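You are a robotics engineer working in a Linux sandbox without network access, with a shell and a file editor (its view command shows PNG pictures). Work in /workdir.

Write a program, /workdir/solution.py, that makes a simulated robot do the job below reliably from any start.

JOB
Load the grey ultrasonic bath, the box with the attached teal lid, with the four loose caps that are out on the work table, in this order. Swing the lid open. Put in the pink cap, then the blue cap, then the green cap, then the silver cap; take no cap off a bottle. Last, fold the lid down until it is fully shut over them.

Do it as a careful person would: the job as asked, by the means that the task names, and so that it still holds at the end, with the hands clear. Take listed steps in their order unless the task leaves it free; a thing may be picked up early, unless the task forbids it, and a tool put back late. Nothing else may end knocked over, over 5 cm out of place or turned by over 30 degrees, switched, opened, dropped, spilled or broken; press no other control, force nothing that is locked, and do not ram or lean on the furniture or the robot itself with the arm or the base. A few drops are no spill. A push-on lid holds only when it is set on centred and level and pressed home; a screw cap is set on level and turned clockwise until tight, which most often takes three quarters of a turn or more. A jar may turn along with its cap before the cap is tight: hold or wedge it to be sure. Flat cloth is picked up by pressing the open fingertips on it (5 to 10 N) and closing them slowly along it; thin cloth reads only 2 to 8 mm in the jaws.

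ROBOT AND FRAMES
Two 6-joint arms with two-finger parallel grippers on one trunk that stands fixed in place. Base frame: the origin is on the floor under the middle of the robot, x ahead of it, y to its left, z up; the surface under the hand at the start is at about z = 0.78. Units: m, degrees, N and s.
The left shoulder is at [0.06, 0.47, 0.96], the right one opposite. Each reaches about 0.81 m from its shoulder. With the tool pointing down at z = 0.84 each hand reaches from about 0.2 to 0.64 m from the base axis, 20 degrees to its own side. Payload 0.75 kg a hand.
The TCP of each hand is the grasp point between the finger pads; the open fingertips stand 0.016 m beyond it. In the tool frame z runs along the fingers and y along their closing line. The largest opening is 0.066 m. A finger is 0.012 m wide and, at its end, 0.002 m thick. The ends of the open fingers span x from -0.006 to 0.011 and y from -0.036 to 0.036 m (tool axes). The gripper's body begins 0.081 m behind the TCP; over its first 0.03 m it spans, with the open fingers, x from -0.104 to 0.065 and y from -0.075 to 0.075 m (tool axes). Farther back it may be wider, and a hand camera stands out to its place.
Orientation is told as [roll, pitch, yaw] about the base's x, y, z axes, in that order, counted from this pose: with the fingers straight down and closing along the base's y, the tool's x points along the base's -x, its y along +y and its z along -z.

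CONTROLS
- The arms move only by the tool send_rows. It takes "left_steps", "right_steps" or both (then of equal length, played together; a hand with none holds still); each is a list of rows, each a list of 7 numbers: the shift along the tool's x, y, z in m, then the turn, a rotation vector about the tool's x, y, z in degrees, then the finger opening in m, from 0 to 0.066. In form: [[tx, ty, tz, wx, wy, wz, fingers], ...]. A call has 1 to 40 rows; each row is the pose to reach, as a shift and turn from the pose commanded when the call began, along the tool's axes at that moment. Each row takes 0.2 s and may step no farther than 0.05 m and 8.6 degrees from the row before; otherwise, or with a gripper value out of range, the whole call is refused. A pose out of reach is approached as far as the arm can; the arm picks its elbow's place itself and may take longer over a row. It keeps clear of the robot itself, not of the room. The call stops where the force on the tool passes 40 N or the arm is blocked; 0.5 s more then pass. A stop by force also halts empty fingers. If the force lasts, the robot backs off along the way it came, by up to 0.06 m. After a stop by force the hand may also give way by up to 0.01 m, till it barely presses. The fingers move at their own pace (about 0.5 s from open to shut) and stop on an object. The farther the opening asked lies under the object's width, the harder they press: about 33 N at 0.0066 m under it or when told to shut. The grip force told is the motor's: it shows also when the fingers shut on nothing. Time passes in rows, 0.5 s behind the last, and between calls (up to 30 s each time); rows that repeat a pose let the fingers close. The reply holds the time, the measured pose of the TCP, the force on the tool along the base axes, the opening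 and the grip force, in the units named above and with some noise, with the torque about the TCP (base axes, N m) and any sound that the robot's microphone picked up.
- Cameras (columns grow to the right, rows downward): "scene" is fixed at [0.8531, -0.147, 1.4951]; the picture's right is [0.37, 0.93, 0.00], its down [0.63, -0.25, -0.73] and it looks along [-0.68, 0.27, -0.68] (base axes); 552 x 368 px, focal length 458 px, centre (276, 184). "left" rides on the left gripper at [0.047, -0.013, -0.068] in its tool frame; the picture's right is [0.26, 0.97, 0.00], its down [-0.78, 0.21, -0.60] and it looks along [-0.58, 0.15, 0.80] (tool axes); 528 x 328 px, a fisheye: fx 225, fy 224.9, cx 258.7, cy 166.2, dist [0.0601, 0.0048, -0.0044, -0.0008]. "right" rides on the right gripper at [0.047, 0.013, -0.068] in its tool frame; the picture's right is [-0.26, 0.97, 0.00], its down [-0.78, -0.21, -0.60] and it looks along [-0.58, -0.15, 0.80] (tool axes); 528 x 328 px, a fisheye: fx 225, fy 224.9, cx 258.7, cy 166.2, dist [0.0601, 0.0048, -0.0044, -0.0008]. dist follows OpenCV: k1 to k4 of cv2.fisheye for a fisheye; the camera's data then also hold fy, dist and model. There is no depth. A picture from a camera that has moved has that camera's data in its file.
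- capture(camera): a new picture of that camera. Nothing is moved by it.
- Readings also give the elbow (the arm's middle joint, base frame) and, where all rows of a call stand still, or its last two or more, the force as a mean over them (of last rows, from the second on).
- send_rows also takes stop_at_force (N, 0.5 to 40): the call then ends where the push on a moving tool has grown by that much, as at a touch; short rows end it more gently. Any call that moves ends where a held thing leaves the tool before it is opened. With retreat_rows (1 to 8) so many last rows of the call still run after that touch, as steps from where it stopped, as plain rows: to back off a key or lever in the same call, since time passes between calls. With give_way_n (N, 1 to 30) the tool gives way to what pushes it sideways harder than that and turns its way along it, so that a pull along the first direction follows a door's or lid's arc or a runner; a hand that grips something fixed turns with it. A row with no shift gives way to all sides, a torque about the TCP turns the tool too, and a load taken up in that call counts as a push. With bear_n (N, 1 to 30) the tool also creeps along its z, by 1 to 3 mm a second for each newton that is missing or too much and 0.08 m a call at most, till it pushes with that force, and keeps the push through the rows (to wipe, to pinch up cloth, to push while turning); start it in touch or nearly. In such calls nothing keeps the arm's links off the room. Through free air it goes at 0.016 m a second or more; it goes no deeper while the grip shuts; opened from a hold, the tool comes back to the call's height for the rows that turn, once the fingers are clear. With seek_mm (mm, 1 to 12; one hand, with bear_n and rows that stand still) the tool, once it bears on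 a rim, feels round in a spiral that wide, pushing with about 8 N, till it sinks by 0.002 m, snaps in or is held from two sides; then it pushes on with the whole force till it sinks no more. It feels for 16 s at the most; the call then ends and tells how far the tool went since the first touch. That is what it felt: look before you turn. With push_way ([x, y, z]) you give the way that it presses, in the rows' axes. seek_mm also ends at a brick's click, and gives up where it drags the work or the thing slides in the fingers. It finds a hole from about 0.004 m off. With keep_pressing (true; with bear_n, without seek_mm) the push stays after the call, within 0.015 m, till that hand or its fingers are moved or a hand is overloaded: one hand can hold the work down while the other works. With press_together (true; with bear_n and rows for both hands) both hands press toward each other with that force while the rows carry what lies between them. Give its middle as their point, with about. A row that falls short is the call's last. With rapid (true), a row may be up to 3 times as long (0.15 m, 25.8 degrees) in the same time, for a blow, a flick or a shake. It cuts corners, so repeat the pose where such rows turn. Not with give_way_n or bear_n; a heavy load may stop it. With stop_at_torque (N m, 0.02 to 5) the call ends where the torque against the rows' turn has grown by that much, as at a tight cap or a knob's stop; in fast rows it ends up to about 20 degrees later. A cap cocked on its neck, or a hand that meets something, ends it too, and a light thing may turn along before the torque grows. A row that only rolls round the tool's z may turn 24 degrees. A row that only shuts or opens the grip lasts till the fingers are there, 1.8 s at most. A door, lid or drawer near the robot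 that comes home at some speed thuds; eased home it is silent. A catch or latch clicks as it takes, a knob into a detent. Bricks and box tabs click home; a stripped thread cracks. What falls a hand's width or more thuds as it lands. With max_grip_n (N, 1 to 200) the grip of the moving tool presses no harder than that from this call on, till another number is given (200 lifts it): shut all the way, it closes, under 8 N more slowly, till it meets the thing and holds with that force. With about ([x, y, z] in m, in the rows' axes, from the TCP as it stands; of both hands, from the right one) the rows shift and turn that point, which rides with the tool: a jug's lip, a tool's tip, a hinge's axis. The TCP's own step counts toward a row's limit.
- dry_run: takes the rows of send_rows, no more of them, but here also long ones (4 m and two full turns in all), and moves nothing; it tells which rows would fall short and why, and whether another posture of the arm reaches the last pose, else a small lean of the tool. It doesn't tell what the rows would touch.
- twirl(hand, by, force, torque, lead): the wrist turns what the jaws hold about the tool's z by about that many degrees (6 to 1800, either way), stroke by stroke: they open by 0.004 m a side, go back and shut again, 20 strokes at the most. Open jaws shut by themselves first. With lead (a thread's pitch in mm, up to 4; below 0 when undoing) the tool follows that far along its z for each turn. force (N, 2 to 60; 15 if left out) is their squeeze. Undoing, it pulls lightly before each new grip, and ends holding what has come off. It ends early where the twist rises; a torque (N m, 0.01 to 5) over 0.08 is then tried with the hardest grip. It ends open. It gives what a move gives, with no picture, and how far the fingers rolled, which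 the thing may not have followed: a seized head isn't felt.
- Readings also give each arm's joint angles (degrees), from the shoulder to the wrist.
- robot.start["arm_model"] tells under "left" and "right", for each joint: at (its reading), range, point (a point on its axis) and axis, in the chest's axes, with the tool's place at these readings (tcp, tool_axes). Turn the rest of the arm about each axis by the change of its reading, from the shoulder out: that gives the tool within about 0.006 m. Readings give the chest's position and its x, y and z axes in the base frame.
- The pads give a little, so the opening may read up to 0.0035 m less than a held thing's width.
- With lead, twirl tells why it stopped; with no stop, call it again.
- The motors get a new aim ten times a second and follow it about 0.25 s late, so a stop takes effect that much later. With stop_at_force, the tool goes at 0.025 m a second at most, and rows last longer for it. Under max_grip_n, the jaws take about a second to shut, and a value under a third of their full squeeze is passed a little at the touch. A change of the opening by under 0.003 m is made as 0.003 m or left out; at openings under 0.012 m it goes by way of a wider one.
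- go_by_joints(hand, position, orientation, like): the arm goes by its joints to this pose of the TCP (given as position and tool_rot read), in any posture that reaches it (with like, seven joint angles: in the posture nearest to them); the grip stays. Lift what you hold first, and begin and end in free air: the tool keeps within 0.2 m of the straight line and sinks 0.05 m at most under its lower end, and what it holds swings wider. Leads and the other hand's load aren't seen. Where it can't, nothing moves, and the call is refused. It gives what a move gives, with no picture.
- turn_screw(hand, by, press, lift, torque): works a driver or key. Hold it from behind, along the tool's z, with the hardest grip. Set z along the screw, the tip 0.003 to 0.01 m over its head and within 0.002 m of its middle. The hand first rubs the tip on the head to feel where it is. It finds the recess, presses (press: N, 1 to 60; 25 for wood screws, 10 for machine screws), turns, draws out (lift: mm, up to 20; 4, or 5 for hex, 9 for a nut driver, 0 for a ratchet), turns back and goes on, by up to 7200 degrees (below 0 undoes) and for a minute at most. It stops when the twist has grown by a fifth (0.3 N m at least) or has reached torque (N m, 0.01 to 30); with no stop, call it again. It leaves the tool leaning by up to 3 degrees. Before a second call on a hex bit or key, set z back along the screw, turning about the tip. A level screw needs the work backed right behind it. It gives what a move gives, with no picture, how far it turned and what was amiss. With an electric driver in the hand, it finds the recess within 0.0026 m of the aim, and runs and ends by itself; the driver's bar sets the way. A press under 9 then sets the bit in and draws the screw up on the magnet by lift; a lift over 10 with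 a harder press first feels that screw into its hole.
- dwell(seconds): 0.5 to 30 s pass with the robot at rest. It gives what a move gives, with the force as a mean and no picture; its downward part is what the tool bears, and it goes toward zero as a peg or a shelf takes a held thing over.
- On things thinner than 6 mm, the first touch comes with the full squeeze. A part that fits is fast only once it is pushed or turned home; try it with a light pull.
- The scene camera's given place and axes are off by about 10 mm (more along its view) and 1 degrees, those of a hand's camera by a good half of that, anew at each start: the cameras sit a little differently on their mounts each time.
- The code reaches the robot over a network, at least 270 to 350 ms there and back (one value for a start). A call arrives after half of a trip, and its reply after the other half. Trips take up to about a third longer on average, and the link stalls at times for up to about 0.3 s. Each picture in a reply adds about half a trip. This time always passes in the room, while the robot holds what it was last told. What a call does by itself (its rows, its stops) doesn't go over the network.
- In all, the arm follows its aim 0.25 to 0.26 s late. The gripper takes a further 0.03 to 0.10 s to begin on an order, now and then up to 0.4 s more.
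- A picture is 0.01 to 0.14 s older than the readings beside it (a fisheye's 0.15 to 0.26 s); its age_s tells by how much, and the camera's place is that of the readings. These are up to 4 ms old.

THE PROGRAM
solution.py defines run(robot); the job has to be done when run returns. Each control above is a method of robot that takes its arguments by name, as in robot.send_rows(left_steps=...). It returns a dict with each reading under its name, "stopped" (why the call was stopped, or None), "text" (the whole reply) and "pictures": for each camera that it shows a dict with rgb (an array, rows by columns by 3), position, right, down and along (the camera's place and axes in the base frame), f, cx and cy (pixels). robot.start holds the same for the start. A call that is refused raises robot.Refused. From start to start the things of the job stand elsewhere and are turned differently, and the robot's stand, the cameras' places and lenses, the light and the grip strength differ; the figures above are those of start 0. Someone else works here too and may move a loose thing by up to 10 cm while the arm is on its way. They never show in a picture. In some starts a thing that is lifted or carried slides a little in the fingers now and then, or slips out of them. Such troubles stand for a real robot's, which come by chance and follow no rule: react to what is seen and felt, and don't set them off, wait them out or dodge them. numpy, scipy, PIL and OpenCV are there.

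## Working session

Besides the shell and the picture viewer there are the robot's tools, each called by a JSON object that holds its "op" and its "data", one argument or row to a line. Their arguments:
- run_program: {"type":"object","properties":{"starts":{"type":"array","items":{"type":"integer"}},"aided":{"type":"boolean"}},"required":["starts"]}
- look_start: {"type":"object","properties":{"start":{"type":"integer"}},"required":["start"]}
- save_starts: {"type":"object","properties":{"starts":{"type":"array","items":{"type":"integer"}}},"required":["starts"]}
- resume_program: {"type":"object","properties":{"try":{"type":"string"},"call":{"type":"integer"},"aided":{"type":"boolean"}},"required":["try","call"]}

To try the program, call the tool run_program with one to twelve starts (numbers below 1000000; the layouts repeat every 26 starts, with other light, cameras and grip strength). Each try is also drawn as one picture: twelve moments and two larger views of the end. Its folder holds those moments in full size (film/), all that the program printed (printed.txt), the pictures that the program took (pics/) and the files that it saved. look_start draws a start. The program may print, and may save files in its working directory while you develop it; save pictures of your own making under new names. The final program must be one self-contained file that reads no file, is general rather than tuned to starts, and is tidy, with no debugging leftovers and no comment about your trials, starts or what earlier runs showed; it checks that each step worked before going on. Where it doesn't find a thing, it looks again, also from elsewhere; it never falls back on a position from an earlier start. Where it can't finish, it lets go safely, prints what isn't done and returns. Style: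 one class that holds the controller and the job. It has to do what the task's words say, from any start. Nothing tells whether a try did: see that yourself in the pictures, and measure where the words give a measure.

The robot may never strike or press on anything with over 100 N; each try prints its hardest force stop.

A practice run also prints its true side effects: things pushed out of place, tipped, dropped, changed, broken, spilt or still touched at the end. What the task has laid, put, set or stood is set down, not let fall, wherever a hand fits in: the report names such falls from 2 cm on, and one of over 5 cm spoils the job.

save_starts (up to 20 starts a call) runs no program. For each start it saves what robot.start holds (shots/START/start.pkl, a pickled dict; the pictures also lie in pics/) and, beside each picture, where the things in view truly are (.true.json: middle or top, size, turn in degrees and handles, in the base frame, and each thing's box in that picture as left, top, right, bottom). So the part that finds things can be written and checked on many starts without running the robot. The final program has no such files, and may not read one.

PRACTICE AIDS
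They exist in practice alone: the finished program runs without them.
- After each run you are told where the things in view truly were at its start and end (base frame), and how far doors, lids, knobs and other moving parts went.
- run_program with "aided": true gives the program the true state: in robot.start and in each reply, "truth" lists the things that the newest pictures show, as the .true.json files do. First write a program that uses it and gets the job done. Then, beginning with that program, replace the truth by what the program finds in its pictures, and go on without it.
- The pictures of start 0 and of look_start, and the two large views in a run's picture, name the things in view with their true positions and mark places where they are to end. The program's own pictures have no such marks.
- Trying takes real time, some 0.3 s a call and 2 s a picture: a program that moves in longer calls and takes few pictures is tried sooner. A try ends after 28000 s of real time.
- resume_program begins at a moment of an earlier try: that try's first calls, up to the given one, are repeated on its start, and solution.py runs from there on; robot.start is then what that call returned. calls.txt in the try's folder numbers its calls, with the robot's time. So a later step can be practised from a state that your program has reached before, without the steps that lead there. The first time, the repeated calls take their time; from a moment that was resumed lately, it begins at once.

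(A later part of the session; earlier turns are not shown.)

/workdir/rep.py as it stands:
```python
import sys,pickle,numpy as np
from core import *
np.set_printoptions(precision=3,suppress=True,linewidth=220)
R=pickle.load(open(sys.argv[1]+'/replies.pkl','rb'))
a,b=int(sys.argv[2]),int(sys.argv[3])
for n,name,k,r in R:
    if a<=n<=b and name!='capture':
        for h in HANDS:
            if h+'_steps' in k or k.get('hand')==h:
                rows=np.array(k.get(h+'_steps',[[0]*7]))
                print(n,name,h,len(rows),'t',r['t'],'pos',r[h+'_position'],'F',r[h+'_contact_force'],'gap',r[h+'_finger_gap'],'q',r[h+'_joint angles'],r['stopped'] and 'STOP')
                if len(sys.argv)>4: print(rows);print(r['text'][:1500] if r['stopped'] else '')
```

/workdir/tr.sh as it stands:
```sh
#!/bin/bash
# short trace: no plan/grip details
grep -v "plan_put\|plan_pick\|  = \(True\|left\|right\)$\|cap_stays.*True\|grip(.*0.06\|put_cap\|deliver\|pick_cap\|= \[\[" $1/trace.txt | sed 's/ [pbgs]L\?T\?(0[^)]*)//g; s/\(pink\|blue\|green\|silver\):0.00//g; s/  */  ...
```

```bash
cd /workdir && for s in "64 38 50" "69 39 50" "62 154 161" "62 192 199" "63 80 88" "67 180 187"; do set -- $s; echo "=== $1"; ./tr.sh runs/019_start$1 170 | awk -v a=$2 -v b=$3 '$1>=a-3 && $1<=b'; python3 rep.py runs/019_start$1 $2 $3; done
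```

```text
=== 64
 35 96.1 plan_leg(left, bar, 1.6930) = <left bar c=0.9 [0.659, 0.001, 0.021, -0.02, 0.416, 0.267]> [0.6s]
 35 96.1 plan_leg(right, bar, 1.6930) = <right bar c=2.4 [0.41, 0.001, 0.673, -0.014, -0.001, -0.014]> [0.6s]
 35 96.1 take_lid(<left bar c=0.9 [0.659, 0.001, 0.021, -0.02, 0.416, 0.267]>)
 38 103.0 look[15] scene ['blue', 'green', 'lid', 'pink'] bath(0.4930,0.0218,110.6) lid 0.5 | +(lid,0.67,1.0) +(pink,0.83,0.2) pink:0.78 +(blue,1.0,0.1) blue:0.82 +(green
 39 103.0 look[16] left ['lid', 'silver'] bath(0.4932,0.0218,110.5) lid 0.5 | +(lid,0.57,5.9) +(silver,0.92,1.2) silver:0.59
 39 103.0 bath_stays(left) = True [0.8s]
 40 108.4 grip(left, 0.0240) = 0.0230 [0.0s]
 41 110.7 reach left -> True calls 1 miss [-0.9 0.9 -1.4]
 42 112.7 reach left -> True calls 1 miss [-0.5 -0.7 -0.2]
 43 114.8 grip(left, 0.0000, 8) = 0.0074 [0.0s]
 43 114.8 carry_lid(left, arr(9, 6), 1.6930)
 44 116.2 !! STOPPED send_rows: stopped in row 3 (left hand): the force on the tool passed its limit at 40 N (the readings are from after the stop); the commanded pose is
 44 116.2 = False
 44 116.2 leave_lid(left)
 45 117.6 ## heard: thud
 45 117.6 grip(left, 0.0200) = 0.0205 [0.0s]
 46 119.9 measure_lid()
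 47 119.9 look[17] scene ['blue', 'green', 'lid', 'pink'] bath(0.4960,0.0247,111.2) lid 1.1 | +(lid,0.67,10.4) +(pink,0.83,0.0) pink:0.77 +(blue,0.96,0.0) blue:0.82 +(gre
40 send_rows left 2 t 108.4 pos [0.5048, 0.0462, 0.9826] F [6.7, -5.9, 5.9] gap 0.023 q [41.3, 39.8, 0.0, 47.7, 7.6, 70.0, -31.1] None
41 send_rows left 7 t 110.7 pos [0.5102, 0.0371, 0.9548] F [-19.8, 18.7, -4.3] gap 0.023 q [41.8, 43.3, 0.0, 46.6, 6.9, 68.0, -30.3] None
42 send_rows left 6 t 112.7 pos [0.5145, 0.0261, 0.9331] F [-17.6, 17.0, -1.7] gap 0.023 q [42.3, 46.4, 0.0, 45.0, 7.2, 66.0, -30.7] None
43 send_rows left 2 t 114.8 pos [0.5169, 0.0254, 0.9344] F [4.1, -1.5, 4.0] gap 0.0074 q [42.1, 46.5, 0.0, 44.9, 7.3, 65.4, -30.9] None
44 send_rows left 37 t 116.2 pos [0.5159, 0.0273, 0.9428] F [-22.0, 20.5, -6.1] gap 0.0074 q [42.9, 45.0, 0.0, 46.0, 4.4, 65.1, -29.6] STOP
45 send_rows left 2 t 117.6 pos [0.5156, 0.0268, 0.9428] F [-13.8, 11.5, -2.0] gap 0.0205 q [42.8, 45.0, 0.0, 46.0, 4.9, 65.1, -29.8] None
46 send_rows left 7 t 119.9 pos [0.5052, 0.0466, 1.005] F [23.3, -21.3, 4.3] gap 0.0205 q [42.0, 37.5, 0.0, 48.1, 5.2, 69.1, -30.3] None
48 send_rows left 15 t 124.7 pos [0.2773, 0.4199, 1.0971] F [10.8, -3.1, 6.7] gap 0.0205 q [12.7, -25.5, 0.0, 107.8, 0.3, 97.4, 12.9] None
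49 go_by_joints left 1 t 125.8 pos [0.2782, 0.4207, 1.0961] F [-7.8, 3.5, -10.0] gap 0.0205 q [12.7, -24.8, 0.0, 107.5, 0.0, 97.9, 12.9] None
50 send_rows left 15 t 129.7 pos [0.4105, 0.0253, 1.0289] F [-12.1, 24.7, -7.4] gap 0.0205 q [62.8, 37.9, 0.0, 45.5, -32.7, 87.9, 41.5] None
=== 69
 36 109.1 plan_leg(left, bar, 1.6930) = <left bar c=1.9 [0.135, 0.002, 0.062, 0.022, -0.609, -0.424]> [0.5s]
 36 109.1 plan_leg(right, bar, 1.6930) = <right bar c=1323.6 [0.722, 0.012, -0.825, -0.859, -1.051, -1.571]> [0.3s]
 36 109.1 take_lid(<left bar c=1.9 [0.135, 0.002, 0.062, 0.022, -0.609, -0.424]>)
 39 116.5 look[15] scene ['blue', 'green', 'lid', 'pink'] bath(0.4787,-0.0386,-26.8) lid -0.3 | +(lid,0.92,0.2) +(pink,0.88,0.2) pink:0.81 +(blue,1.0,0.5) blue:0.83 +(gre
 40 116.5 look[16] left ['lid'] bath(0.4786,-0.0385,-26.9) lid -0.3 | +(lid,0.62,4.5) blue:0.06 
 40 116.5 bath_stays(left) = True [0.6s]
 41 121.8 grip(left, 0.0240) = 0.0235 [0.0s]
 42 123.9 reach left -> True calls 1 miss [-1.5 0.3 -2.1]
 43 126.0 reach left -> True calls 1 miss [0.9 0.3 0.3]
 44 128.3 grip(left, 0.0000, 8) = 0.0075 [0.0s]
 44 128.3 carry_lid(left, arr(9, 6), 1.6930)
 45 129.7 !! STOPPED send_rows: stopped in row 3 (left hand): the force on the tool passed its limit at 40 N (the readings are from after the stop); the commanded pose is
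 45 129.7 = False
 45 129.7 leave_lid(left)
 46 131.6 ## heard: thud
 46 131.6 grip(left, 0.0200) = 0.0205 [0.0s]
 47 133.8 measure_lid()
 48 133.8 look[17] scene ['blue', 'green', 'lid', 'pink'] bath(0.4788,-0.0384,-27.1) lid -0.2 | +(lid,0.93,6.0) +(pink,0.88,0.2) pink:0.80 +(blue,1.0,0.3) blue:0.84 +(gre
41 send_rows left 2 t 121.8 pos [0.4498, -0.0339, 0.9767] F [-2.7, 5.1, -2.7] gap 0.0235 q [56.6, 39.2, 0.0, 53.1, -16.5, 57.8, 35.9] None
42 send_rows left 6 t 123.9 pos [0.4649, -0.0432, 0.9507] F [-14.5, 22.1, -3.2] gap 0.0235 q [55.7, 44.1, 0.0, 49.2, -15.9, 56.4, 34.9] None
43 send_rows left 6 t 126.0 pos [0.4796, -0.0504, 0.9326] F [-18.1, 24.8, -4.4] gap 0.0235 q [55.1, 48.4, 0.0, 44.9, -16.3, 55.6, 34.8] None
44 send_rows left 2 t 128.3 pos [0.4795, -0.0519, 0.9335] F [-18.0, 24.2, 0.1] gap 0.0075 q [55.2, 48.6, 0.0, 44.5, -16.1, 55.7, 34.7] None
45 send_rows left 21 t 129.7 pos [0.4807, -0.0489, 0.9415] F [-16.5, 24.6, -5.7] gap 0.0075 q [54.2, 46.8, 0.0, 46.3, -13.4, 54.3, 33.9] STOP
46 send_rows left 2 t 131.6 pos [0.4808, -0.0495, 0.9415] F [0.4, -0.6, -0.9] gap 0.0205 q [54.2, 47.0, 0.0, 46.1, -13.5, 54.3, 34.0] None
47 send_rows left 6 t 133.8 pos [0.4526, -0.0333, 0.9994] F [17.2, -22.3, 3.4] gap 0.0205 q [55.6, 36.5, 0.0, 54.4, -14.0, 55.5, 35.3] None
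49 send_rows left 17 t 139.1 pos [0.2832, 0.4195, 1.1003] F [11.4, -4.0, 6.1] gap 0.0205 q [12.9, -24.6, 0.0, 106.4, -0.2, 97.5, 12.5] None
50 go_by_joints left 1 t 140.2 pos [0.2816, 0.4192, 1.0998] F [3.6, -1.7, 5.5] gap 0.0205 q [12.9, -24.6, 0.0, 106.5, 0.0, 97.8, 12.6] None
=== 62
 151 421.7 reach right -> True calls 1 miss [-1. -0.7 -1.3]
 155 429.2 reach right -> True calls 4 miss [ 1. 0.9 -1.2]
 156 431.3 reach right -> True calls 1 miss [-0.1 -1. 0.7]
 157 432.7 grip(right, 0.0240) = 0.0243 [0.0s]
 158 434.0 !! STOPPED send_rows: stopped in row 3 (right hand): the force on the tool passed its limit at 40 N (the readings are from after the stop); the commanded pose 
 161 439.8 look[42] right ['blue', 'green', 'pink'] bath(0.5073,0.0346,-116.7) lid 98.2 | -None +(pink,0.67,1.7) pink:0.78 +(blue,0.58,0.3) blue:0.69 +(green,0.58,1.0) gr
 161 439.8 confirm_cap(silver)
154 send_rows right 4 t 427.5 pos [0.488, 0.0458, 0.8951] F [1.2, 1.8, -6.7] gap 0.0156 q [49.6, 53.4, 0.0, 40.5, 3.0, 57.8, -122.8] None
155 send_rows right 4 t 429.2 pos [0.4886, 0.0465, 0.8856] F [-18.0, -20.9, -0.3] gap 0.0156 q [49.6, 54.5, 0.0, 39.9, 3.0, 57.8, -122.8] None
156 send_rows right 6 t 431.3 pos [0.49, 0.0494, 0.8675] F [-12.4, -16.1, 1.4] gap 0.0156 q [49.6, 56.6, 0.0, 39.4, 3.0, 56.3, -122.8] None
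157 send_rows right 2 t 432.7 pos [0.4904, 0.0504, 0.8671] F [-20.3, -24.2, -0.9] gap 0.0243 q [49.6, 57.2, 0.0, 38.3, 3.0, 56.9, -122.8] None
158 send_rows right 11 t 434.0 pos [0.4895, 0.0459, 0.8767] F [-13.1, -17.2, 0.6] gap 0.0243 q [49.5, 55.1, 0.0, 40.5, 3.1, 56.7, -122.6] STOP
159 send_rows right 17 t 438.3 pos [0.4783, 0.0284, 0.9848] F [7.4, 8.1, -4.3] gap 0.0243 q [49.3, 45.0, 0.0, 39.5, 2.6, 66.2, -122.0] None
160 send_rows right 2 t 439.8 pos [0.4777, 0.0285, 0.9875] F [21.0, 25.2, 5.6] gap 0.0657 q [49.2, 44.8, 0.0, 39.5, 2.9, 66.2, -122.1] None
=== 62
 189 524.6 reach left -> True calls 2 miss [ 0. 1.9 -1.9]
 190 526.5 reach left -> True calls 1 miss [-0.4 0.1 -1.1]
 191 529.2 grip(left, 0.0000, 8) = 0.0057 [0.0s]
 191 529.2 leave_lid(right)
 192 530.6 grip(right, 0.0200) = 0.0201 [0.0s]
 194 537.6 carry_lid(left, arr(9, 6), -0.0524)
 197 550.0 ## heard: thud
 197 550.0 leave_lid(left)
 198 552.3 grip(left, 0.0320) = 0.0327 [0.0s]
 199 554.1 measure_lid()
192 send_rows right 2 t 530.6 pos [0.427, 0.0059, 0.9534] F [1.5, 3.2, 4.2] gap 0.0201 q [66.2, 32.2, 0.0, 86.8, -82.4, 46.6, 35.1] None
193 send_rows right 5 t 532.5 pos [0.3774, -0.0025, 0.9764] F [6.5, 16.2, -4.7] gap 0.0201 q [71.7, 25.9, 0.0, 92.9, -80.4, 51.5, 35.4] None
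194 send_rows right 19 t 537.6 pos [0.2796, -0.421, 1.0965] F [10.7, 2.5, 4.8] gap 0.0201 q [12.4, -24.7, 0.0, 107.3, 0.2, 97.8, 12.3] None
195 send_rows left 4 t 539.4 pos [0.4976, 0.0524, 0.9436] F [19.9, -20.8, -2.8] gap 0.0057 q [43.3, 34.6, 0.0, 65.2, 1.2, 53.5, 104.3] None
196 send_rows left 23 t 544.8 pos [0.4945, 0.0537, 0.9311] F [9.1, -10.2, -0.1] gap 0.0053 q [43.1, 35.2, 0.0, 66.3, 2.4, 52.9, 103.3] None
197 send_rows left 22 t 550.0 pos [0.4938, 0.054, 0.9285] F [18.6, -18.5, 4.8] gap 0.0053 q [43.0, 34.5, 0.0, 68.2, 3.2, 50.7, 102.7] None
198 send_rows left 2 t 552.3 pos [0.4941, 0.0537, 0.9286] F [5.1, -4.6, 2.1] gap 0.0327 q [43.0, 34.5, 0.0, 68.3, 3.2, 50.5, 102.7] None
199 send_rows left 5 t 554.1 pos [0.4775, 0.076, 0.9831] F [15.5, -15.2, 1.2] gap 0.0327 q [42.5, 26.3, 0.0, 71.6, 3.0, 55.0, 102.9] None
=== 63
 77 202.3 look[24] left ['green', 'lid', 'pink'] bath(0.4233,0.0509,-173.1) lid 99.0 | +(lid,0.25,0.8) +(pink,1.0,0.5) pink:0.95 +(green,0.62,1.6) green:0.71 
 77 202.3 confirm_cap(pink)
 77 202.3 load_cap(blue)
 77 202.3 set_lid(1.6930, fn)
 78 207.6 plan_transfer(blue, True) = [<right c=1.6 [2.35, -0.291, 0.0, 0.009]> <right c=15.7 [0.002, -0.009, 0.009, 1.158, -0.315, -0.192, 0.267]> total 17.3] [10.0s]
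 80 222.5 look[25] right ['blue', 'silver'] bath(0.4235,0.0510,-173.1) lid 98.9 | -(lid,0.12,3.0) +(blue,0.5,0.8) blue:0.67 +(silver,0.58,6.3) silver:0.38
 81 226.9 reach right -> True calls 1 miss [ 0.8 -0.9 0.6]
 82 226.9 look[26] right ['blue'] bath(0.4236,0.0511,-173.1) lid 98.9 | -None +(blue,0.62,1.7) blue:0.62 silver:0.21
 83 229.7 reach right -> True calls 1 miss [0.6 0.1 0.3]
 84 231.6 !! STOPPED send_rows: stopped in row 1 (right hand): the force on the tool passed its limit at 40 N (the readings are from after the stop); the commanded pose i
 84 231.6 grip(right, 0.0000) = 0.0221 [0.0s]
 88 244.2 look[27] scene ['green', 'pink'] bath(0.4235,0.0510,-173.0) lid 98.9 | -(lid,0.65,3.7) -(lid,0.67,0.2) -(lid,0.68,0.2) -(lid,0.67,0.0) +(pink,0.62,0.3) pink:0.8
81 send_rows right 12 t 226.9 pos [0.4528, -0.1569, 0.8236] F [4.5, 2.0, 5.3] gap 0.0386 q [32.2, 44.5, 0.0, 68.7, 16.7, 76.1, -122.8] None
83 send_rows right 5 t 229.7 pos [0.4471, -0.152, 0.8044] F [4.6, 1.7, 4.6] gap 0.0386 q [32.9, 45.9, 0.0, 70.2, 17.2, 73.2, -122.9] None
84 send_rows right 2 t 231.6 pos [0.4468, -0.152, 0.8041] F [-1.7, -1.2, 0.6] gap 0.0221 q [32.9, 45.9, 0.0, 70.3, 17.3, 73.1, -122.6] STOP
85 send_rows right 5 t 233.5 pos [0.4677, -0.1662, 0.8767] F [-2.3, -1.2, -8.4] gap 0.0184 q [30.6, 42.1, 0.0, 62.6, 15.8, 84.5, -121.5] None
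86 send_rows right 22 t 239.1 pos [0.4575, -0.067, 1.0829] F [-17.2, -18.9, -11.2] gap 0.0184 q [46.5, 30.0, 0.0, 44.9, -3.2, 83.1, -62.2] None
87 send_rows right 21 t 244.2 pos [0.4001, 0.0398, 0.9773] F [-15.3, -25.2, -7.2] gap 0.0184 q [59.4, 43.7, 0.0, 41.0, -9.9, 76.9, -8.8] None
=== 67
 177 443.8 look[51] right ['lid'] bath(0.5046,0.0369,-172.6) lid 97.0 | +(lid,0.46,10.8) 
 177 443.8 bath_stays(right) = True [0.4s]
 178 448.9 grip(right, 0.0240) = 0.0235 [0.0s]
 179 450.9 reach right -> True calls 1 miss [ 0.2 -0.8 -0.5]
 180 452.8 reach right -> True calls 1 miss [ 0.4 0.3 -0.3]
 181 455.7 grip(right, 0.0000, 8) = 0.0055 [0.0s]
 181 455.7 carry_lid(right, arr(9, 6), -0.0524)
 184 474.0 leave_lid(right)
 185 475.4 ## heard: thud
 185 475.4 grip(right, 0.0380) = 0.0382 [0.0s]
 186 477.6 measure_lid()
 187 477.6 look[52] scene ['lid'] bath(0.5058,0.0359,-173.0) lid -0.4 | +(lid,0.86,0.8) 
180 send_rows right 5 t 452.8 pos [0.4967, -0.054, 0.9642] F [-1.9, -1.8, -8.4] gap 0.0235 q [28.2, 57.0, 0.0, 75.4, 126.8, 91.8, -44.1] None
181 send_rows right 2 t 455.7 pos [0.4967, -0.0526, 0.9673] F [7.9, 4.9, -4.7] gap 0.0055 q [28.4, 56.9, 0.0, 75.0, 126.9, 91.8, -44.3] None
182 send_rows right 30 t 462.6 pos [0.4968, 0.047, 0.9311] F [-19.5, -14.9, 0.5] gap 0.0053 q [40.2, 49.0, 0.0, 51.6, 47.5, 50.0, 12.1] None
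183 send_rows right 25 t 468.4 pos [0.4977, 0.0495, 0.9243] F [-8.6, -7.9, 0.5] gap 0.0053 q [41.2, 50.7, 0.0, 47.7, 41.1, 51.7, 17.2] None
184 send_rows right 24 t 474.0 pos [0.4992, 0.0512, 0.9199] F [-18.4, -15.2, -1.4] gap 0.0053 q [42.2, 52.2, 0.0, 44.0, 34.7, 53.6, 22.5] None
185 send_rows right 2 t 475.4 pos [0.4984, 0.0516, 0.9192] F [-1.5, -1.6, 2.3] gap 0.0382 q [42.2, 52.2, 0.0, 44.1, 34.7, 53.6, 22.5] None
186 send_rows right 7 t 477.6 pos [0.4941, 0.0101, 0.9542] F [20.5, 17.9, -1.7] gap 0.0382 q [39.3, 42.1, 0.0, 56.3, 37.0, 53.8, 18.2] None
```

```bash
cd /workdir && ls && wc -l core.py && sed -n 1,420p core.py
```

```text
__pycache__
anom.sh
bench.py
bench0.pkl
bench1.pkl
bfalse.py
brep.py
clr.py
common.py
core.py
crop.py
dev.py
devwrap.py
ed.py
edge.py
errmodel.py
etest.py
ev_16.pkl
ev_20.pkl
evalcaps.py
evrep.py
faultlock
fingers.py
fitpose.py
kin.py
lagfit.py
lagv.py
lasttank.py
mis.py
misfit.py
mkset.py
mont.py
old
ov.py
pics
poses.pkl
ptest.py
ptest2.py
ptest3.py
rep.py
replay.py
runs
s0.txt
s1.txt
sheet.py
shots
show.py
silst.py
silv.py
silverset.pkl
simall.sh
simplan.py
simtank.py
smoke.py
solution.py
start0
tankmap.py
tr.sh
v
variants.py
vis.py
vtest.py
w0.txt
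w1.txt
wide.py
1485 core.py
"""Load the four loose caps into the ultrasonic bath, then shut its lid.

The joint readings and the camera mounts are several millimetres and degrees off, so a Kalman
filter estimates these errors together with the places of the bath, its lid and the caps, from
outlines in the pictures. Every move is searched against a model of the hand and of the things
round it, and is sent with the friction of the joints made up for.
Lengths are in metres and angles in radians.
"""
from types import SimpleNamespace

import cv2
import numpy as np
from scipy.ndimage import distance_transform_edt, map_coordinates
from scipy.spatial.transform import Rotation

DEG = np.pi / 180
X, Y, Z = 0, 1, 2
SQUARE = np.array([[1, 1, 0], [1, -1, 0], [-1, 1, 0], [-1, -1, 0]])

# The robot.
HANDS = ("left", "right")
SIDE = {"left": 1, "right": -1}
OTHER = {"left": "right", "right": "left"}
SHOULDER = {hand: np.array([0.06, 0.47 * SIDE[hand], 0.96]) for hand in HANDS}
PARKING = {hand: np.array([0.28, 0.42 * SIDE[hand], 1.1]) for hand in HANDS}
UPPER_ARM, CRANK, FOREARM, WRIST = np.hypot(0.3, 0.06), np.arctan2(0.06, 0.3), 0.3, 0.1997
LOWEST = np.array([-100, -60, 28, -145, 14, -158]) * DEG
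HIGHEST = np.array([100, 65, 140, 145, 108, 158]) * DEG
# A joint's reading less its command, turning up and turning down; and per metre of the arm's stretch.
LAG = np.array([[-0.14, -0.5, -0.1, -0.25, -0.2, -0.27], [0.17, 0.0, 0.75, 0.3, 0.25, 0.27]]) * DEG
LAG_BY_STRETCH = np.array([[0, 1.5, 0, 0, 0, 0], [0, 5.15, 0, 0, 0, 0]]) * DEG
# The shift and the swing of a row at full pace.
ROW = (0.036, 7.5 * DEG)
DOWN = np.diag([-1.0, 1.0, -1.0])
WIDE_OPEN = 0.066
PAD_X = 0.004
# Sections of a finger: z, lowest and highest x, inner and outer y beyond half the opening.
FINGER = np.array([[-0.073, -0.020, 0.020, 0.006, 0.026],
                   [-0.048, -0.028, 0.028, 0.006, 0.026],
                   [-0.033, -0.018, 0.023, 0.004, 0.022],
                   [-0.012, -0.0105, 0.0165, 0.002, 0.0138],
                   [0.016, -0.001, 0.009, 0.0, 0.001]])
# Boxes round the fingertips, the fingers and the body of a hand: centre and half size.
HAND_BOXES = (((0, 0, -0.002), (0.017, 0.022, 0.018)), ((0, 0, -0.045), (0.028, 0.036, 0.03)),
              ((-0.022, 0, -0.16), (0.092, 0.078, 0.09)))
# The outline of a fingertip as the hand's camera sees it.
FINGERTIP = np.array([[0.01459, 0.01377, -0.012], [0.00923, 0.00023, 0.016],
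                      [-0.00092, 0.0, 0.016], [-0.01046, 0.00251, -0.012]])

# The work. The bath's frame has x along the hinge and y toward it; the lid's lies in the hinge.
TABLE, TANK_FLOOR, RIM = 0.78, 0.835, 0.901
WORK_AREA = np.array([[0.27, -0.38], [0.67, 0.38]])
GRID_STEP = 0.003
TABLE_GRID = np.stack(np.meshgrid(*(np.arange(*ends, GRID_STEP) for ends in WORK_AREA.T),
                                  [TABLE + 0.005]), -1)[:, :, 0]
BODY_HALF = np.array([0.088, 0.056])
TANK_HALF, TANK_CORNER = np.array([0.074, 0.042]), 0.012
HINGE = np.array([0.0, 0.060, RIM])
LID_CENTRE, LID_HALF = np.array([0.0, -0.0615, 0.0015]), np.array([0.088, 0.056, 0.0015])
BAR, BAR_HALF, BAR_RADIUS = np.array([0.0, -0.080, 0.029]), 0.028, 0.004
CAP_SIZE = {"pink": (0.0105, 0.0135), "blue": (0.0105, 0.0135),
            "green": (0.0105, 0.0135), "silver": (0.0085, 0.014)}

# The angles to which the lid is led, and those by which it is judged.
LID_OPEN, LID_HOME = 97 * DEG, -3 * DEG
LID_OPEN_ENOUGH, LID_STAYS, LID_SHUT = 88 * DEG, 68 * DEG, 3 * DEG
LID_GAP, LID_FORCE, CAP_FORCE = 0.024, 8, 14
LID_GRIP, CAP_GRIP = np.array([PAD_X, 0, 0.004]), np.array([PAD_X, 0, 0.008])
# Where the lid can be pinched: the place, how far along the hinge from it, and the tool's rolls.
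LID_HOLDS = {"bar": (BAR, 0.012, (-80 * DEG, 50 * DEG)),
             "edge": (np.array([0, -0.107, 0.0015]), 0.078, (-98 * DEG, -82 * DEG))}
HANDOVER_ANGLES, HANDOVER_COST, RELAY_COST = (30 * DEG, 45 * DEG), 7, 7
# A move that costs this much breaks a joint's limit or touches something.
UNSAFE = 100

# The filter's state.
BATH, LID, BATH_AND_LID = slice(0, 3), 3, slice(0, 4)
OFFSETS = {"left": slice(4, 10), "right": slice(10, 16)}
MOUNT = {"left": slice(16, 22), "right": slice(22, 28), "scene": slice(28, 34)}
PLAY = slice(34, 40)
CAP = {name: slice(40 + 3 * i, 43 + 3 * i) for i, name in enumerate(CAP_SIZE)}
BATH_DOUBT = np.array([0.08, 0.08, 2.0])
OFFSET_DOUBT = np.array([1.3, 1.3, 1.3, 2.3, 2.3, 2.3]) * DEG
PLAY_DOUBT = np.array([0.08, 0.08, 0.1, 0.25, 0.25, 0.25]) * DEG
HAND_MOUNT_DOUBT = np.repeat([0.0055, 0.5 * DEG], 3)
SCENE_MOUNT_DOUBT = np.repeat([0.010, 1.0 * DEG], 3)
CAP_DOUBT = np.array([0.02, 0.02, 0.3])
LID_MOVED_DOUBT = np.array([0.006, 0.006, 2 * DEG, 60 * DEG])
BATH_MOVED_DOUBT = np.array([0.06, 0.06, 20 * DEG, 3 * DEG])


# ---------------------------------------------------------------------------- geometry

def norm(v):
    return np.linalg.norm(v, axis=-1)


def unit(v):
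    return v / (norm(v)[..., None] + 1e-12)


def dot(a, b):
    return (a * b).sum(-1)


def vector(*parts):
    return np.stack(np.broadcast_arrays(*parts), -1)


def apply(R, v):
    return (R @ np.asarray(v)[..., None])[..., 0]


def back(R):
    return np.swapaxes(R, -1, -2)


def turn(axis, angle):
    """Rotation matrices about one of the axes."""
    i, j = (axis + 1) % 3, (axis + 2) % 3
    R = np.zeros(np.shape(angle) + (3, 3))
    R[..., axis, axis] = 1
    R[..., i, i] = R[..., j, j] = np.cos(angle)
    R[..., j, i] = np.sin(angle)
    R[..., i, j] = -np.sin(angle)
    return R


def aimed(heading, lean, side):
    """Tool orientation: down, turned to a heading, leant about its closing line and across it."""
    return turn(Z, heading) @ turn(X, side) @ turn(Y, lean) @ DOWN


def forward(hand, q):
    """Position and orientation of the tool, and the elbow's place, at these joint angles."""
    swivel = turn(Z, q[..., 0])
    elbow = SHOULDER[hand] + UPPER_ARM * (swivel @ turn(Y, q[..., 1] + CRANK))[..., Z]
    forearm = swivel @ turn(Y, q[..., 1] + q[..., 2])
    R = forearm @ turn(Z, q[..., 3]) @ turn(Y, q[..., 4]) @ turn(Z, q[..., 5])
    return elbow + FOREARM * forearm[..., Z] + WRIST * R[..., Z], R, elbow


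def inverse(hand, p, R):
    """Joint angles for a pose of the tool; out of reach, the elbow's falls below its range."""
    w = p - WRIST * R[..., Z] - SHOULDER[hand]
    swivel = np.arctan2(w[..., Y], w[..., X])
    c = (dot(w, w) - UPPER_ARM ** 2 - FOREARM ** 2) / (2 * UPPER_ARM * FOREARM)
    bend = np.arccos(np.clip(c, -1, 1)) - np.maximum(c - 1, 0)
    lift = (np.arctan2(norm(w[..., :2]), w[..., Z])
            - np.arctan2(FOREARM * np.sin(bend), UPPER_ARM + FOREARM * np.cos(bend)))
    M = back(turn(Z, swivel) @ turn(Y, lift + bend)) @ R
    return vector(swivel, lift - CRANK, bend + CRANK, np.arctan2(M[..., 1, 2], M[..., 0, 2]),
                  np.arccos(np.clip(M[..., 2, 2], -1, 1)), np.arctan2(M[..., 2, 1], -M[..., 2, 0]))


def step_sizes(hand, path, shift, swing):
    """The steps of a joint path, in units of this shift or this swing."""
    p, R, _ = forward(hand, path)
    swings = np.maximum(Rotation.from_matrix(back(R[:-1]) @ R[1:]).magnitude(),
                        np.abs(np.diff(path, axis=0)).max(1))
    return np.maximum(norm(np.diff(p, axis=0)) / shift, swings / swing)


def subdivide(hand, path, shift, swing):
    """The joint path in steps that shift and swing the tool by no more than about this much."""
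    counts = step_sizes(hand, path, shift, swing).astype(int) + 1
    return np.vstack([path[:1]] + [np.linspace(a, b, n + 1)[1:]
                                   for a, b, n in zip(path, path[1:], counts)])


def resample(path, times, count):
    """The path, whose points are passed at these times, at so many even times."""
    return vector(*(np.interp(np.linspace(times[0], times[-1], count), times, joint) for joint in path.T))


def paced(hand, path, pace):
    """The joint path in even steps, which are shorter where the arm is nearly straight."""
    path = subdivide(hand, path, 0.01, 2 * DEG)
    speeds = pace * np.interp(path[1:, 2], [30 * DEG, 60 * DEG], [0.4, 1])
    rows = np.r_[0, np.cumsum(step_sizes(hand, path, *ROW) / speeds + 1e-9)]
    return resample(path, rows, int(rows[-1]) + 2)


def joint_lags(hand, q):
    """How far friction and weight keep each joint from its command, turning up and turning down."""
    p, R, _ = forward(hand, q)
    return LAG + LAG_BY_STRETCH * norm((p - WRIST / 2 * R[:, Z] - SHOULDER[hand])[:2])


def hand_spheres(hand, gap):
    """Centres in the tool's frame and radii of spheres that cover the hand and its wrist."""
    z = np.linspace(FINGER[0, 0], FINGER[-1, 0], 11)
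    low, high, inner, outer = (np.interp(z, FINGER[:, 0], column) for column in FINGER.T[1:])
    edges = [(low, inner), (high, inner), (low, outer), (high, outer), ((low + high) / 2, outer)]
    fingers = [vector(x, sign * (y + gap / 2), z, 0.0) for x, y in edges for sign in (1, -1)]
    rail = [(x, y, -0.087, 0.016) for x in (-0.008, 0.008) for y in np.linspace(-0.064, 0.064, 7)]
    housing = [(x, y, z, 0.02) for x, z in ((-0.1, -0.11), (-0.08, -0.122)) for y in (-0.01, 0.01)]
    rest = [(-0.05, 0, -0.12, 0.02), (-0.015, 0, -0.11, 0.033), (0.028, 0, -0.095, 0.016),
            (0.052, -0.015 * SIDE[hand], -0.082, 0.016),
            (0, 0, -0.14, 0.035), (0, 0, -0.17, 0.035), (0, 0, -0.2, 0.035)]
    spheres = np.vstack(fingers + rail + housing + rest)
    return spheres[:, :3], spheres[:, 3]


def box_distance(points, centre, half):
    """Signed distance from a box; the points' coordinates come as a list of arrays."""
    beyond = [np.abs(p - float(c)) - float(h) for p, c, h in zip(points, centre, half)]
    outside = np.sqrt(sum(np.maximum(d, 0) ** 2 for d in beyond))
    return outside + np.minimum(np.maximum.reduce(beyond), 0)


def lid_pose(state):
    """The lid's frame for states that begin with the bath's x, y, heading and the lid's angle."""
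    bath = turn(Z, state[..., 2])
    origin = vector(state[..., 0], state[..., 1], 0.0) + bath @ HINGE
    return origin, bath @ turn(X, -state[..., LID])


def lid_slant(state, eye):
    """How squarely the lid faces an eye: 1 from straight over it, 0 from its edge."""
    origin, axes = lid_pose(state)
    return np.abs(unit(eye - origin - axes @ LID_CENTRE) @ axes[:, Z])


def evolve(rng, cost, population, spread, rounds=8, brood=300, bounds=(-np.inf, np.inf)):
    """Random search: mutate the best of a population by ever less. Gives them and their costs."""
    costs = cost(population)
    for k in range(rounds):
        best = np.argsort(costs)[:max(4, brood // 10)]
        parents = population[rng.choice(best, brood)]
        sizes = 0.04 ** (k / rounds) * rng.uniform(0.2, 1.0, (brood, 1))
        young = np.clip(parents + sizes * spread * rng.normal(size=parents.shape), *bounds)
        population, costs = np.vstack([population[best], young]), np.r_[costs[best], cost(young)]
    return population[costs.argmin()], costs.min()


# ---------------------------------------------------------------------------- pictures

def project(lens, Q):
    """Pixels of points given in the camera's frame."""
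    focal = np.array([lens["f"], lens.get("fy", lens["f"])])
    centre = np.array([lens["cx"], lens["cy"]]) - 0.5
    if lens.get("model") != "fisheye":
        return centre + focal * Q[..., :2] / np.maximum(Q[..., 2:], 1e-3)
    angle = np.minimum(np.arctan2(norm(Q[..., :2]), Q[..., Z]), 1.6)
    bent = angle * np.polyval([*lens["dist"][::-1], 1], angle ** 2)
    return centre + focal * unit(Q[..., :2]) * bent[..., None]


def pick(image, pixels):
    """The image's values at the nearest pixels."""
    height, width = image.shape[:2]
    at = np.clip(pixels + 0.5, 0, [width - 1, height - 1]).astype(int)
    return image[at[..., 1], at[..., 0]]


def log_colours(smooth):
    """Green over red, blue over green and brightness, as logarithms."""
    red, green, blue = np.moveaxis(np.log(smooth + 6), -1, 0)
    return vector(green - red, blue - green, green)


def valid_pixels(lens):
    """Where the picture shows the room: off its border, and inside a fisheye's circle."""
    height, width = lens["rgb"].shape[:2]
    valid = np.zeros((height, width), bool)
    valid[2:-2, 2:-2] = True
    if lens.get("model") == "fisheye":
        rows, columns = np.indices(valid.shape)
        valid &= np.hypot(columns - lens["cx"], rows - lens["cy"]) < 0.475 * width
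    return valid


def small_blots(mask):
    """The parts of a mask that are small and compact."""
    _, labels, stats, _ = cv2.connectedComponentsWithStats(mask.astype(np.uint8))
    width, height, area = stats[:, 2:].T
    return ((np.maximum(width, height) < 70) & (area > 0.5 * width * height))[labels]


def classify(colours, valid):
    """For each part, an image: 1 where it has the part's colour, -1 where not, 0 if unsure.
    The silver cap is a mirror: it is as grey as the table, but for dark blots."""
    a, b, light = np.moveaxis(colours, -1, 0)
    masks = {"lid": (a > 0.14) & (np.abs(b) < 0.35 * a) & (b < 0.08),
             "pink": (a < -0.2) & (b > -0.02 * a) & (b < -0.5 * a) & (light > -2.5),
             "blue": (a > 0.18) & (b > 0.2 * a) & (b < 0.8 * a) & (light > -2),
             "green": (b < -0.18) & (a > -0.15 * b) & (a < -0.9 * b) & (light > -2),
             "silver": np.where(light > -1.0, np.hypot(a, b) < 0.12, small_blots(light <= -1.0)),
             "fingers": light < -0.6}
    other = np.where(light > -0.7, -1, 0)
    square = np.ones((3, 3), np.uint8)
    return {part: np.where(cv2.morphologyEx(mask.astype(np.uint8), cv2.MORPH_OPEN, square), 1, other)
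            * valid for part, mask in masks.items()}


def edge_directions(smooth):
    """Doubled-angle direction of the sharp edge at each pixel, fading to nothing in the grain."""
    sharp = smooth - cv2.GaussianBlur(smooth, (0, 0), 3)
    gx, gy = (cv2.Sobel(sharp, cv2.CV_32F, *order) / 8 for order in ((1, 0), (0, 1)))
    tensor = vector(dot(gx, gx) - dot(gy, gy), 2 * dot(gx, gy), dot(gx, gx) + dot(gy, gy))
    tensor = cv2.GaussianBlur(tensor, (0, 0), 0.7)
    grain = 3 * np.percentile(tensor[..., 2][smooth[..., 1] > 40], 30) + 1
    return tensor[..., :2] / (tensor[..., 2:] + grain)


def find_edges(view, part, pixels, normals, reach):
    """How far along each normal the part's edge lies, and where one was found."""
    steps = np.arange(-reach - 0.75, reach + 0.8, 0.25)
    line = pixels[:, None] + steps[:, None] * normals[:, None]
    profile = vector(*(map_coordinates(plane, [line[..., 1], line[..., 0]], order=1, mode="nearest")
                       for plane in np.moveaxis(view.smooth, -1, 0)))
    contrast = norm(profile[:, 6:] - profile[:, :-6])
    steps, line = steps[3:-3], line[:, 3:-3]
    inside, outside = (pick(view.kinds[part], line + k * normals[:, None]) for k in (-2.5, 3))
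    fits = (inside == 1) & ((outside != 0) if part == "silver" else (outside == -1))
    peak = (contrast * fits * np.exp(-0.5 * (steps / reach) ** 2)).argmax(1)[:, None]
    top = np.take_along_axis(contrast, peak, 1)
    weights = np.maximum(contrast - 0.7 * top, 0) * (np.abs(steps - steps[peak]) < 1.6) + 1e-9
    found = np.take_along_axis(fits, peak, 1) & (top > 3) & (np.abs(steps[peak]) < reach - 0.2)
    return weights @ steps / weights.sum(1), found[:, 0]


def lid_outline(eye):
    """Points on the lid's silhouette as seen from eye, and outward directions; in its frame."""
    eye = eye - LID_CENTRE
    points, outward = [], []
    for axis, count in ((X, 14), (Y, 22)):
        for sign in (1, -1):
            edge = np.zeros((count, 3))
            edge[:, axis] = sign * LID_HALF[axis]
            edge[:, 1 - axis] = np.linspace(-1, 1, count) * (LID_HALF[1 - axis] - 0.005)
            edge[:, Z] = LID_HALF[Z] * np.sign(eye[Z]) * np.sign(LID_HALF[axis] - sign * eye[axis])
            across = unit(np.cross(np.eye(3)[1 - axis], edge - eye))
            points.append(edge + LID_CENTRE)
            outward.append(across * np.sign(dot(across, edge))[:, None])
    return np.vstack(points), np.vstack(outward)


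def fingers_outline(eye, gap):
    """Points on the fingertips' silhouettes, and outward directions; in the tool's frame."""
    points, outward = [], []
    for sign in (1, -1):
        corners = (FINGERTIP + [0, gap / 2, 0]) * [1, sign, 1]
        for a, b, count in zip(corners, corners[1:], (12, 3, 12)):
            edge = np.linspace(a, b, count + 2)[1:-1]
            across = unit(np.cross(b - a, edge - eye))
            points.append(edge)
            outward.append(across * np.sign(dot(across, edge - corners.mean(0)))[:, None])
    return np.vstack(points), np.vstack(outward)


def cap_outline(eye, radius, half):
    """Points on a cap's silhouette and, last, on the inner rim of the end that faces the eye, with
    outward directions; in its frame, z being its axis."""
    sight = unit(-eye)[..., None, :]
    facing = -np.sign(sight[..., Z])
    sideways = unit(np.cross([0.0, 0.0, 1.0], sight))
    arc = np.linspace(35, 145, 8) * DEG
    angles = np.r_[arc, -arc, np.repeat([0, np.pi], 4), np.zeros(8)] - facing * np.r_[np.zeros(24), arc]
    flattening = np.abs(sight[..., Z]) + 1e-6
    outward = unit((flattening * np.cos(angles))[..., None] * sideways
                   + np.sin(angles)[..., None] * np.cross(sight, sideways))
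    ends = np.sign(outward[..., Z] - radius * sight[..., Z] / norm(eye)[..., None])
    ends[..., 16:24] = np.tile(np.linspace(-0.7, 0.7, 4), 2)
    ends[..., 24:] = facing
    return radius * unit(outward * [1, 1, 0]) + vector(0, 0, half * ends), outward


class BathLoader:
    """The estimate of the scene, the controller of both arms and the job."""

    def __init__(self, robot):
        self.robot = robot
        self.reading = robot.start
        self.rng = np.random.default_rng(0)
        doubts = np.r_[BATH_DOUBT, 0.3 * DEG, OFFSET_DOUBT, OFFSET_DOUBT, HAND_MOUNT_DOUBT,
                       HAND_MOUNT_DOUBT, SCENE_MOUNT_DOUBT, PLAY_DOUBT, np.tile(CAP_DOUBT, 4)]
        self.state = np.zeros(len(doubts))
        self.state[:2] = WORK_AREA.mean(0)
        self.covariance = np.diag(doubts ** 2)
        self.bath_known = False
        self.caps = {name: SimpleNamespace(known=False, lying=False, floor=TABLE)
                     for name in CAP_SIZE}
        self.white = {}
        self.mounts = {}
        self.gap = {hand: WIDE_OPEN for hand in HANDS}
        self.command = {}
        self.extra_lag = {hand: np.zeros_like(LAG) for hand in HANDS}
        self.adrift = set(HANDS)
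        self.stance = dict.fromkeys(HANDS)
        self.held = None
        self.seen = set()
        self.lid_gone = False
        self.touched = set()
        self.over_tank = set()
        self.failed_picks = []
        self.cord = np.zeros(TABLE_GRID.shape[:2], bool)
        self.cord_distance = np.ones(self.cord.shape)

    # ------------------------------------------------------------------------ seeing

    def tool_reading(self, hand):
        rotation = Rotation.from_euler("xyz", self.reading[f"{hand}_tool_rot"], degrees=True)
        return np.array(self.reading[f"{hand}_position"]), rotation.as_matrix() @ DOWN

    def forget(self, where, doubt):
        """Make a part of the state this uncertain, and independent of the rest."""
        self.covariance[where, :] = self.covariance[:, where] = 0
        self.covariance[where, where] = np.diag(np.square(doubt))

    def prepare(self, camera, lens):
        """A picture with its camera's place (on the hand, for a hand's camera) and its colours."""
        p = np.array(lens["position"])
        R = Rotation.from_matrix(np.c_[lens["right"], lens["down"], lens["along"]]).as_matrix()
        view = SimpleNamespace(camera=camera, lens=lens, p=p, R=R, valid=valid_pixels(lens))
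        if camera in HANDS:
            tool, axes = self.tool_reading(camera)
            view.p, view.R = axes.T @ (p - tool), axes.T @ R
            view.joints = inverse(camera, tool, axes)
```

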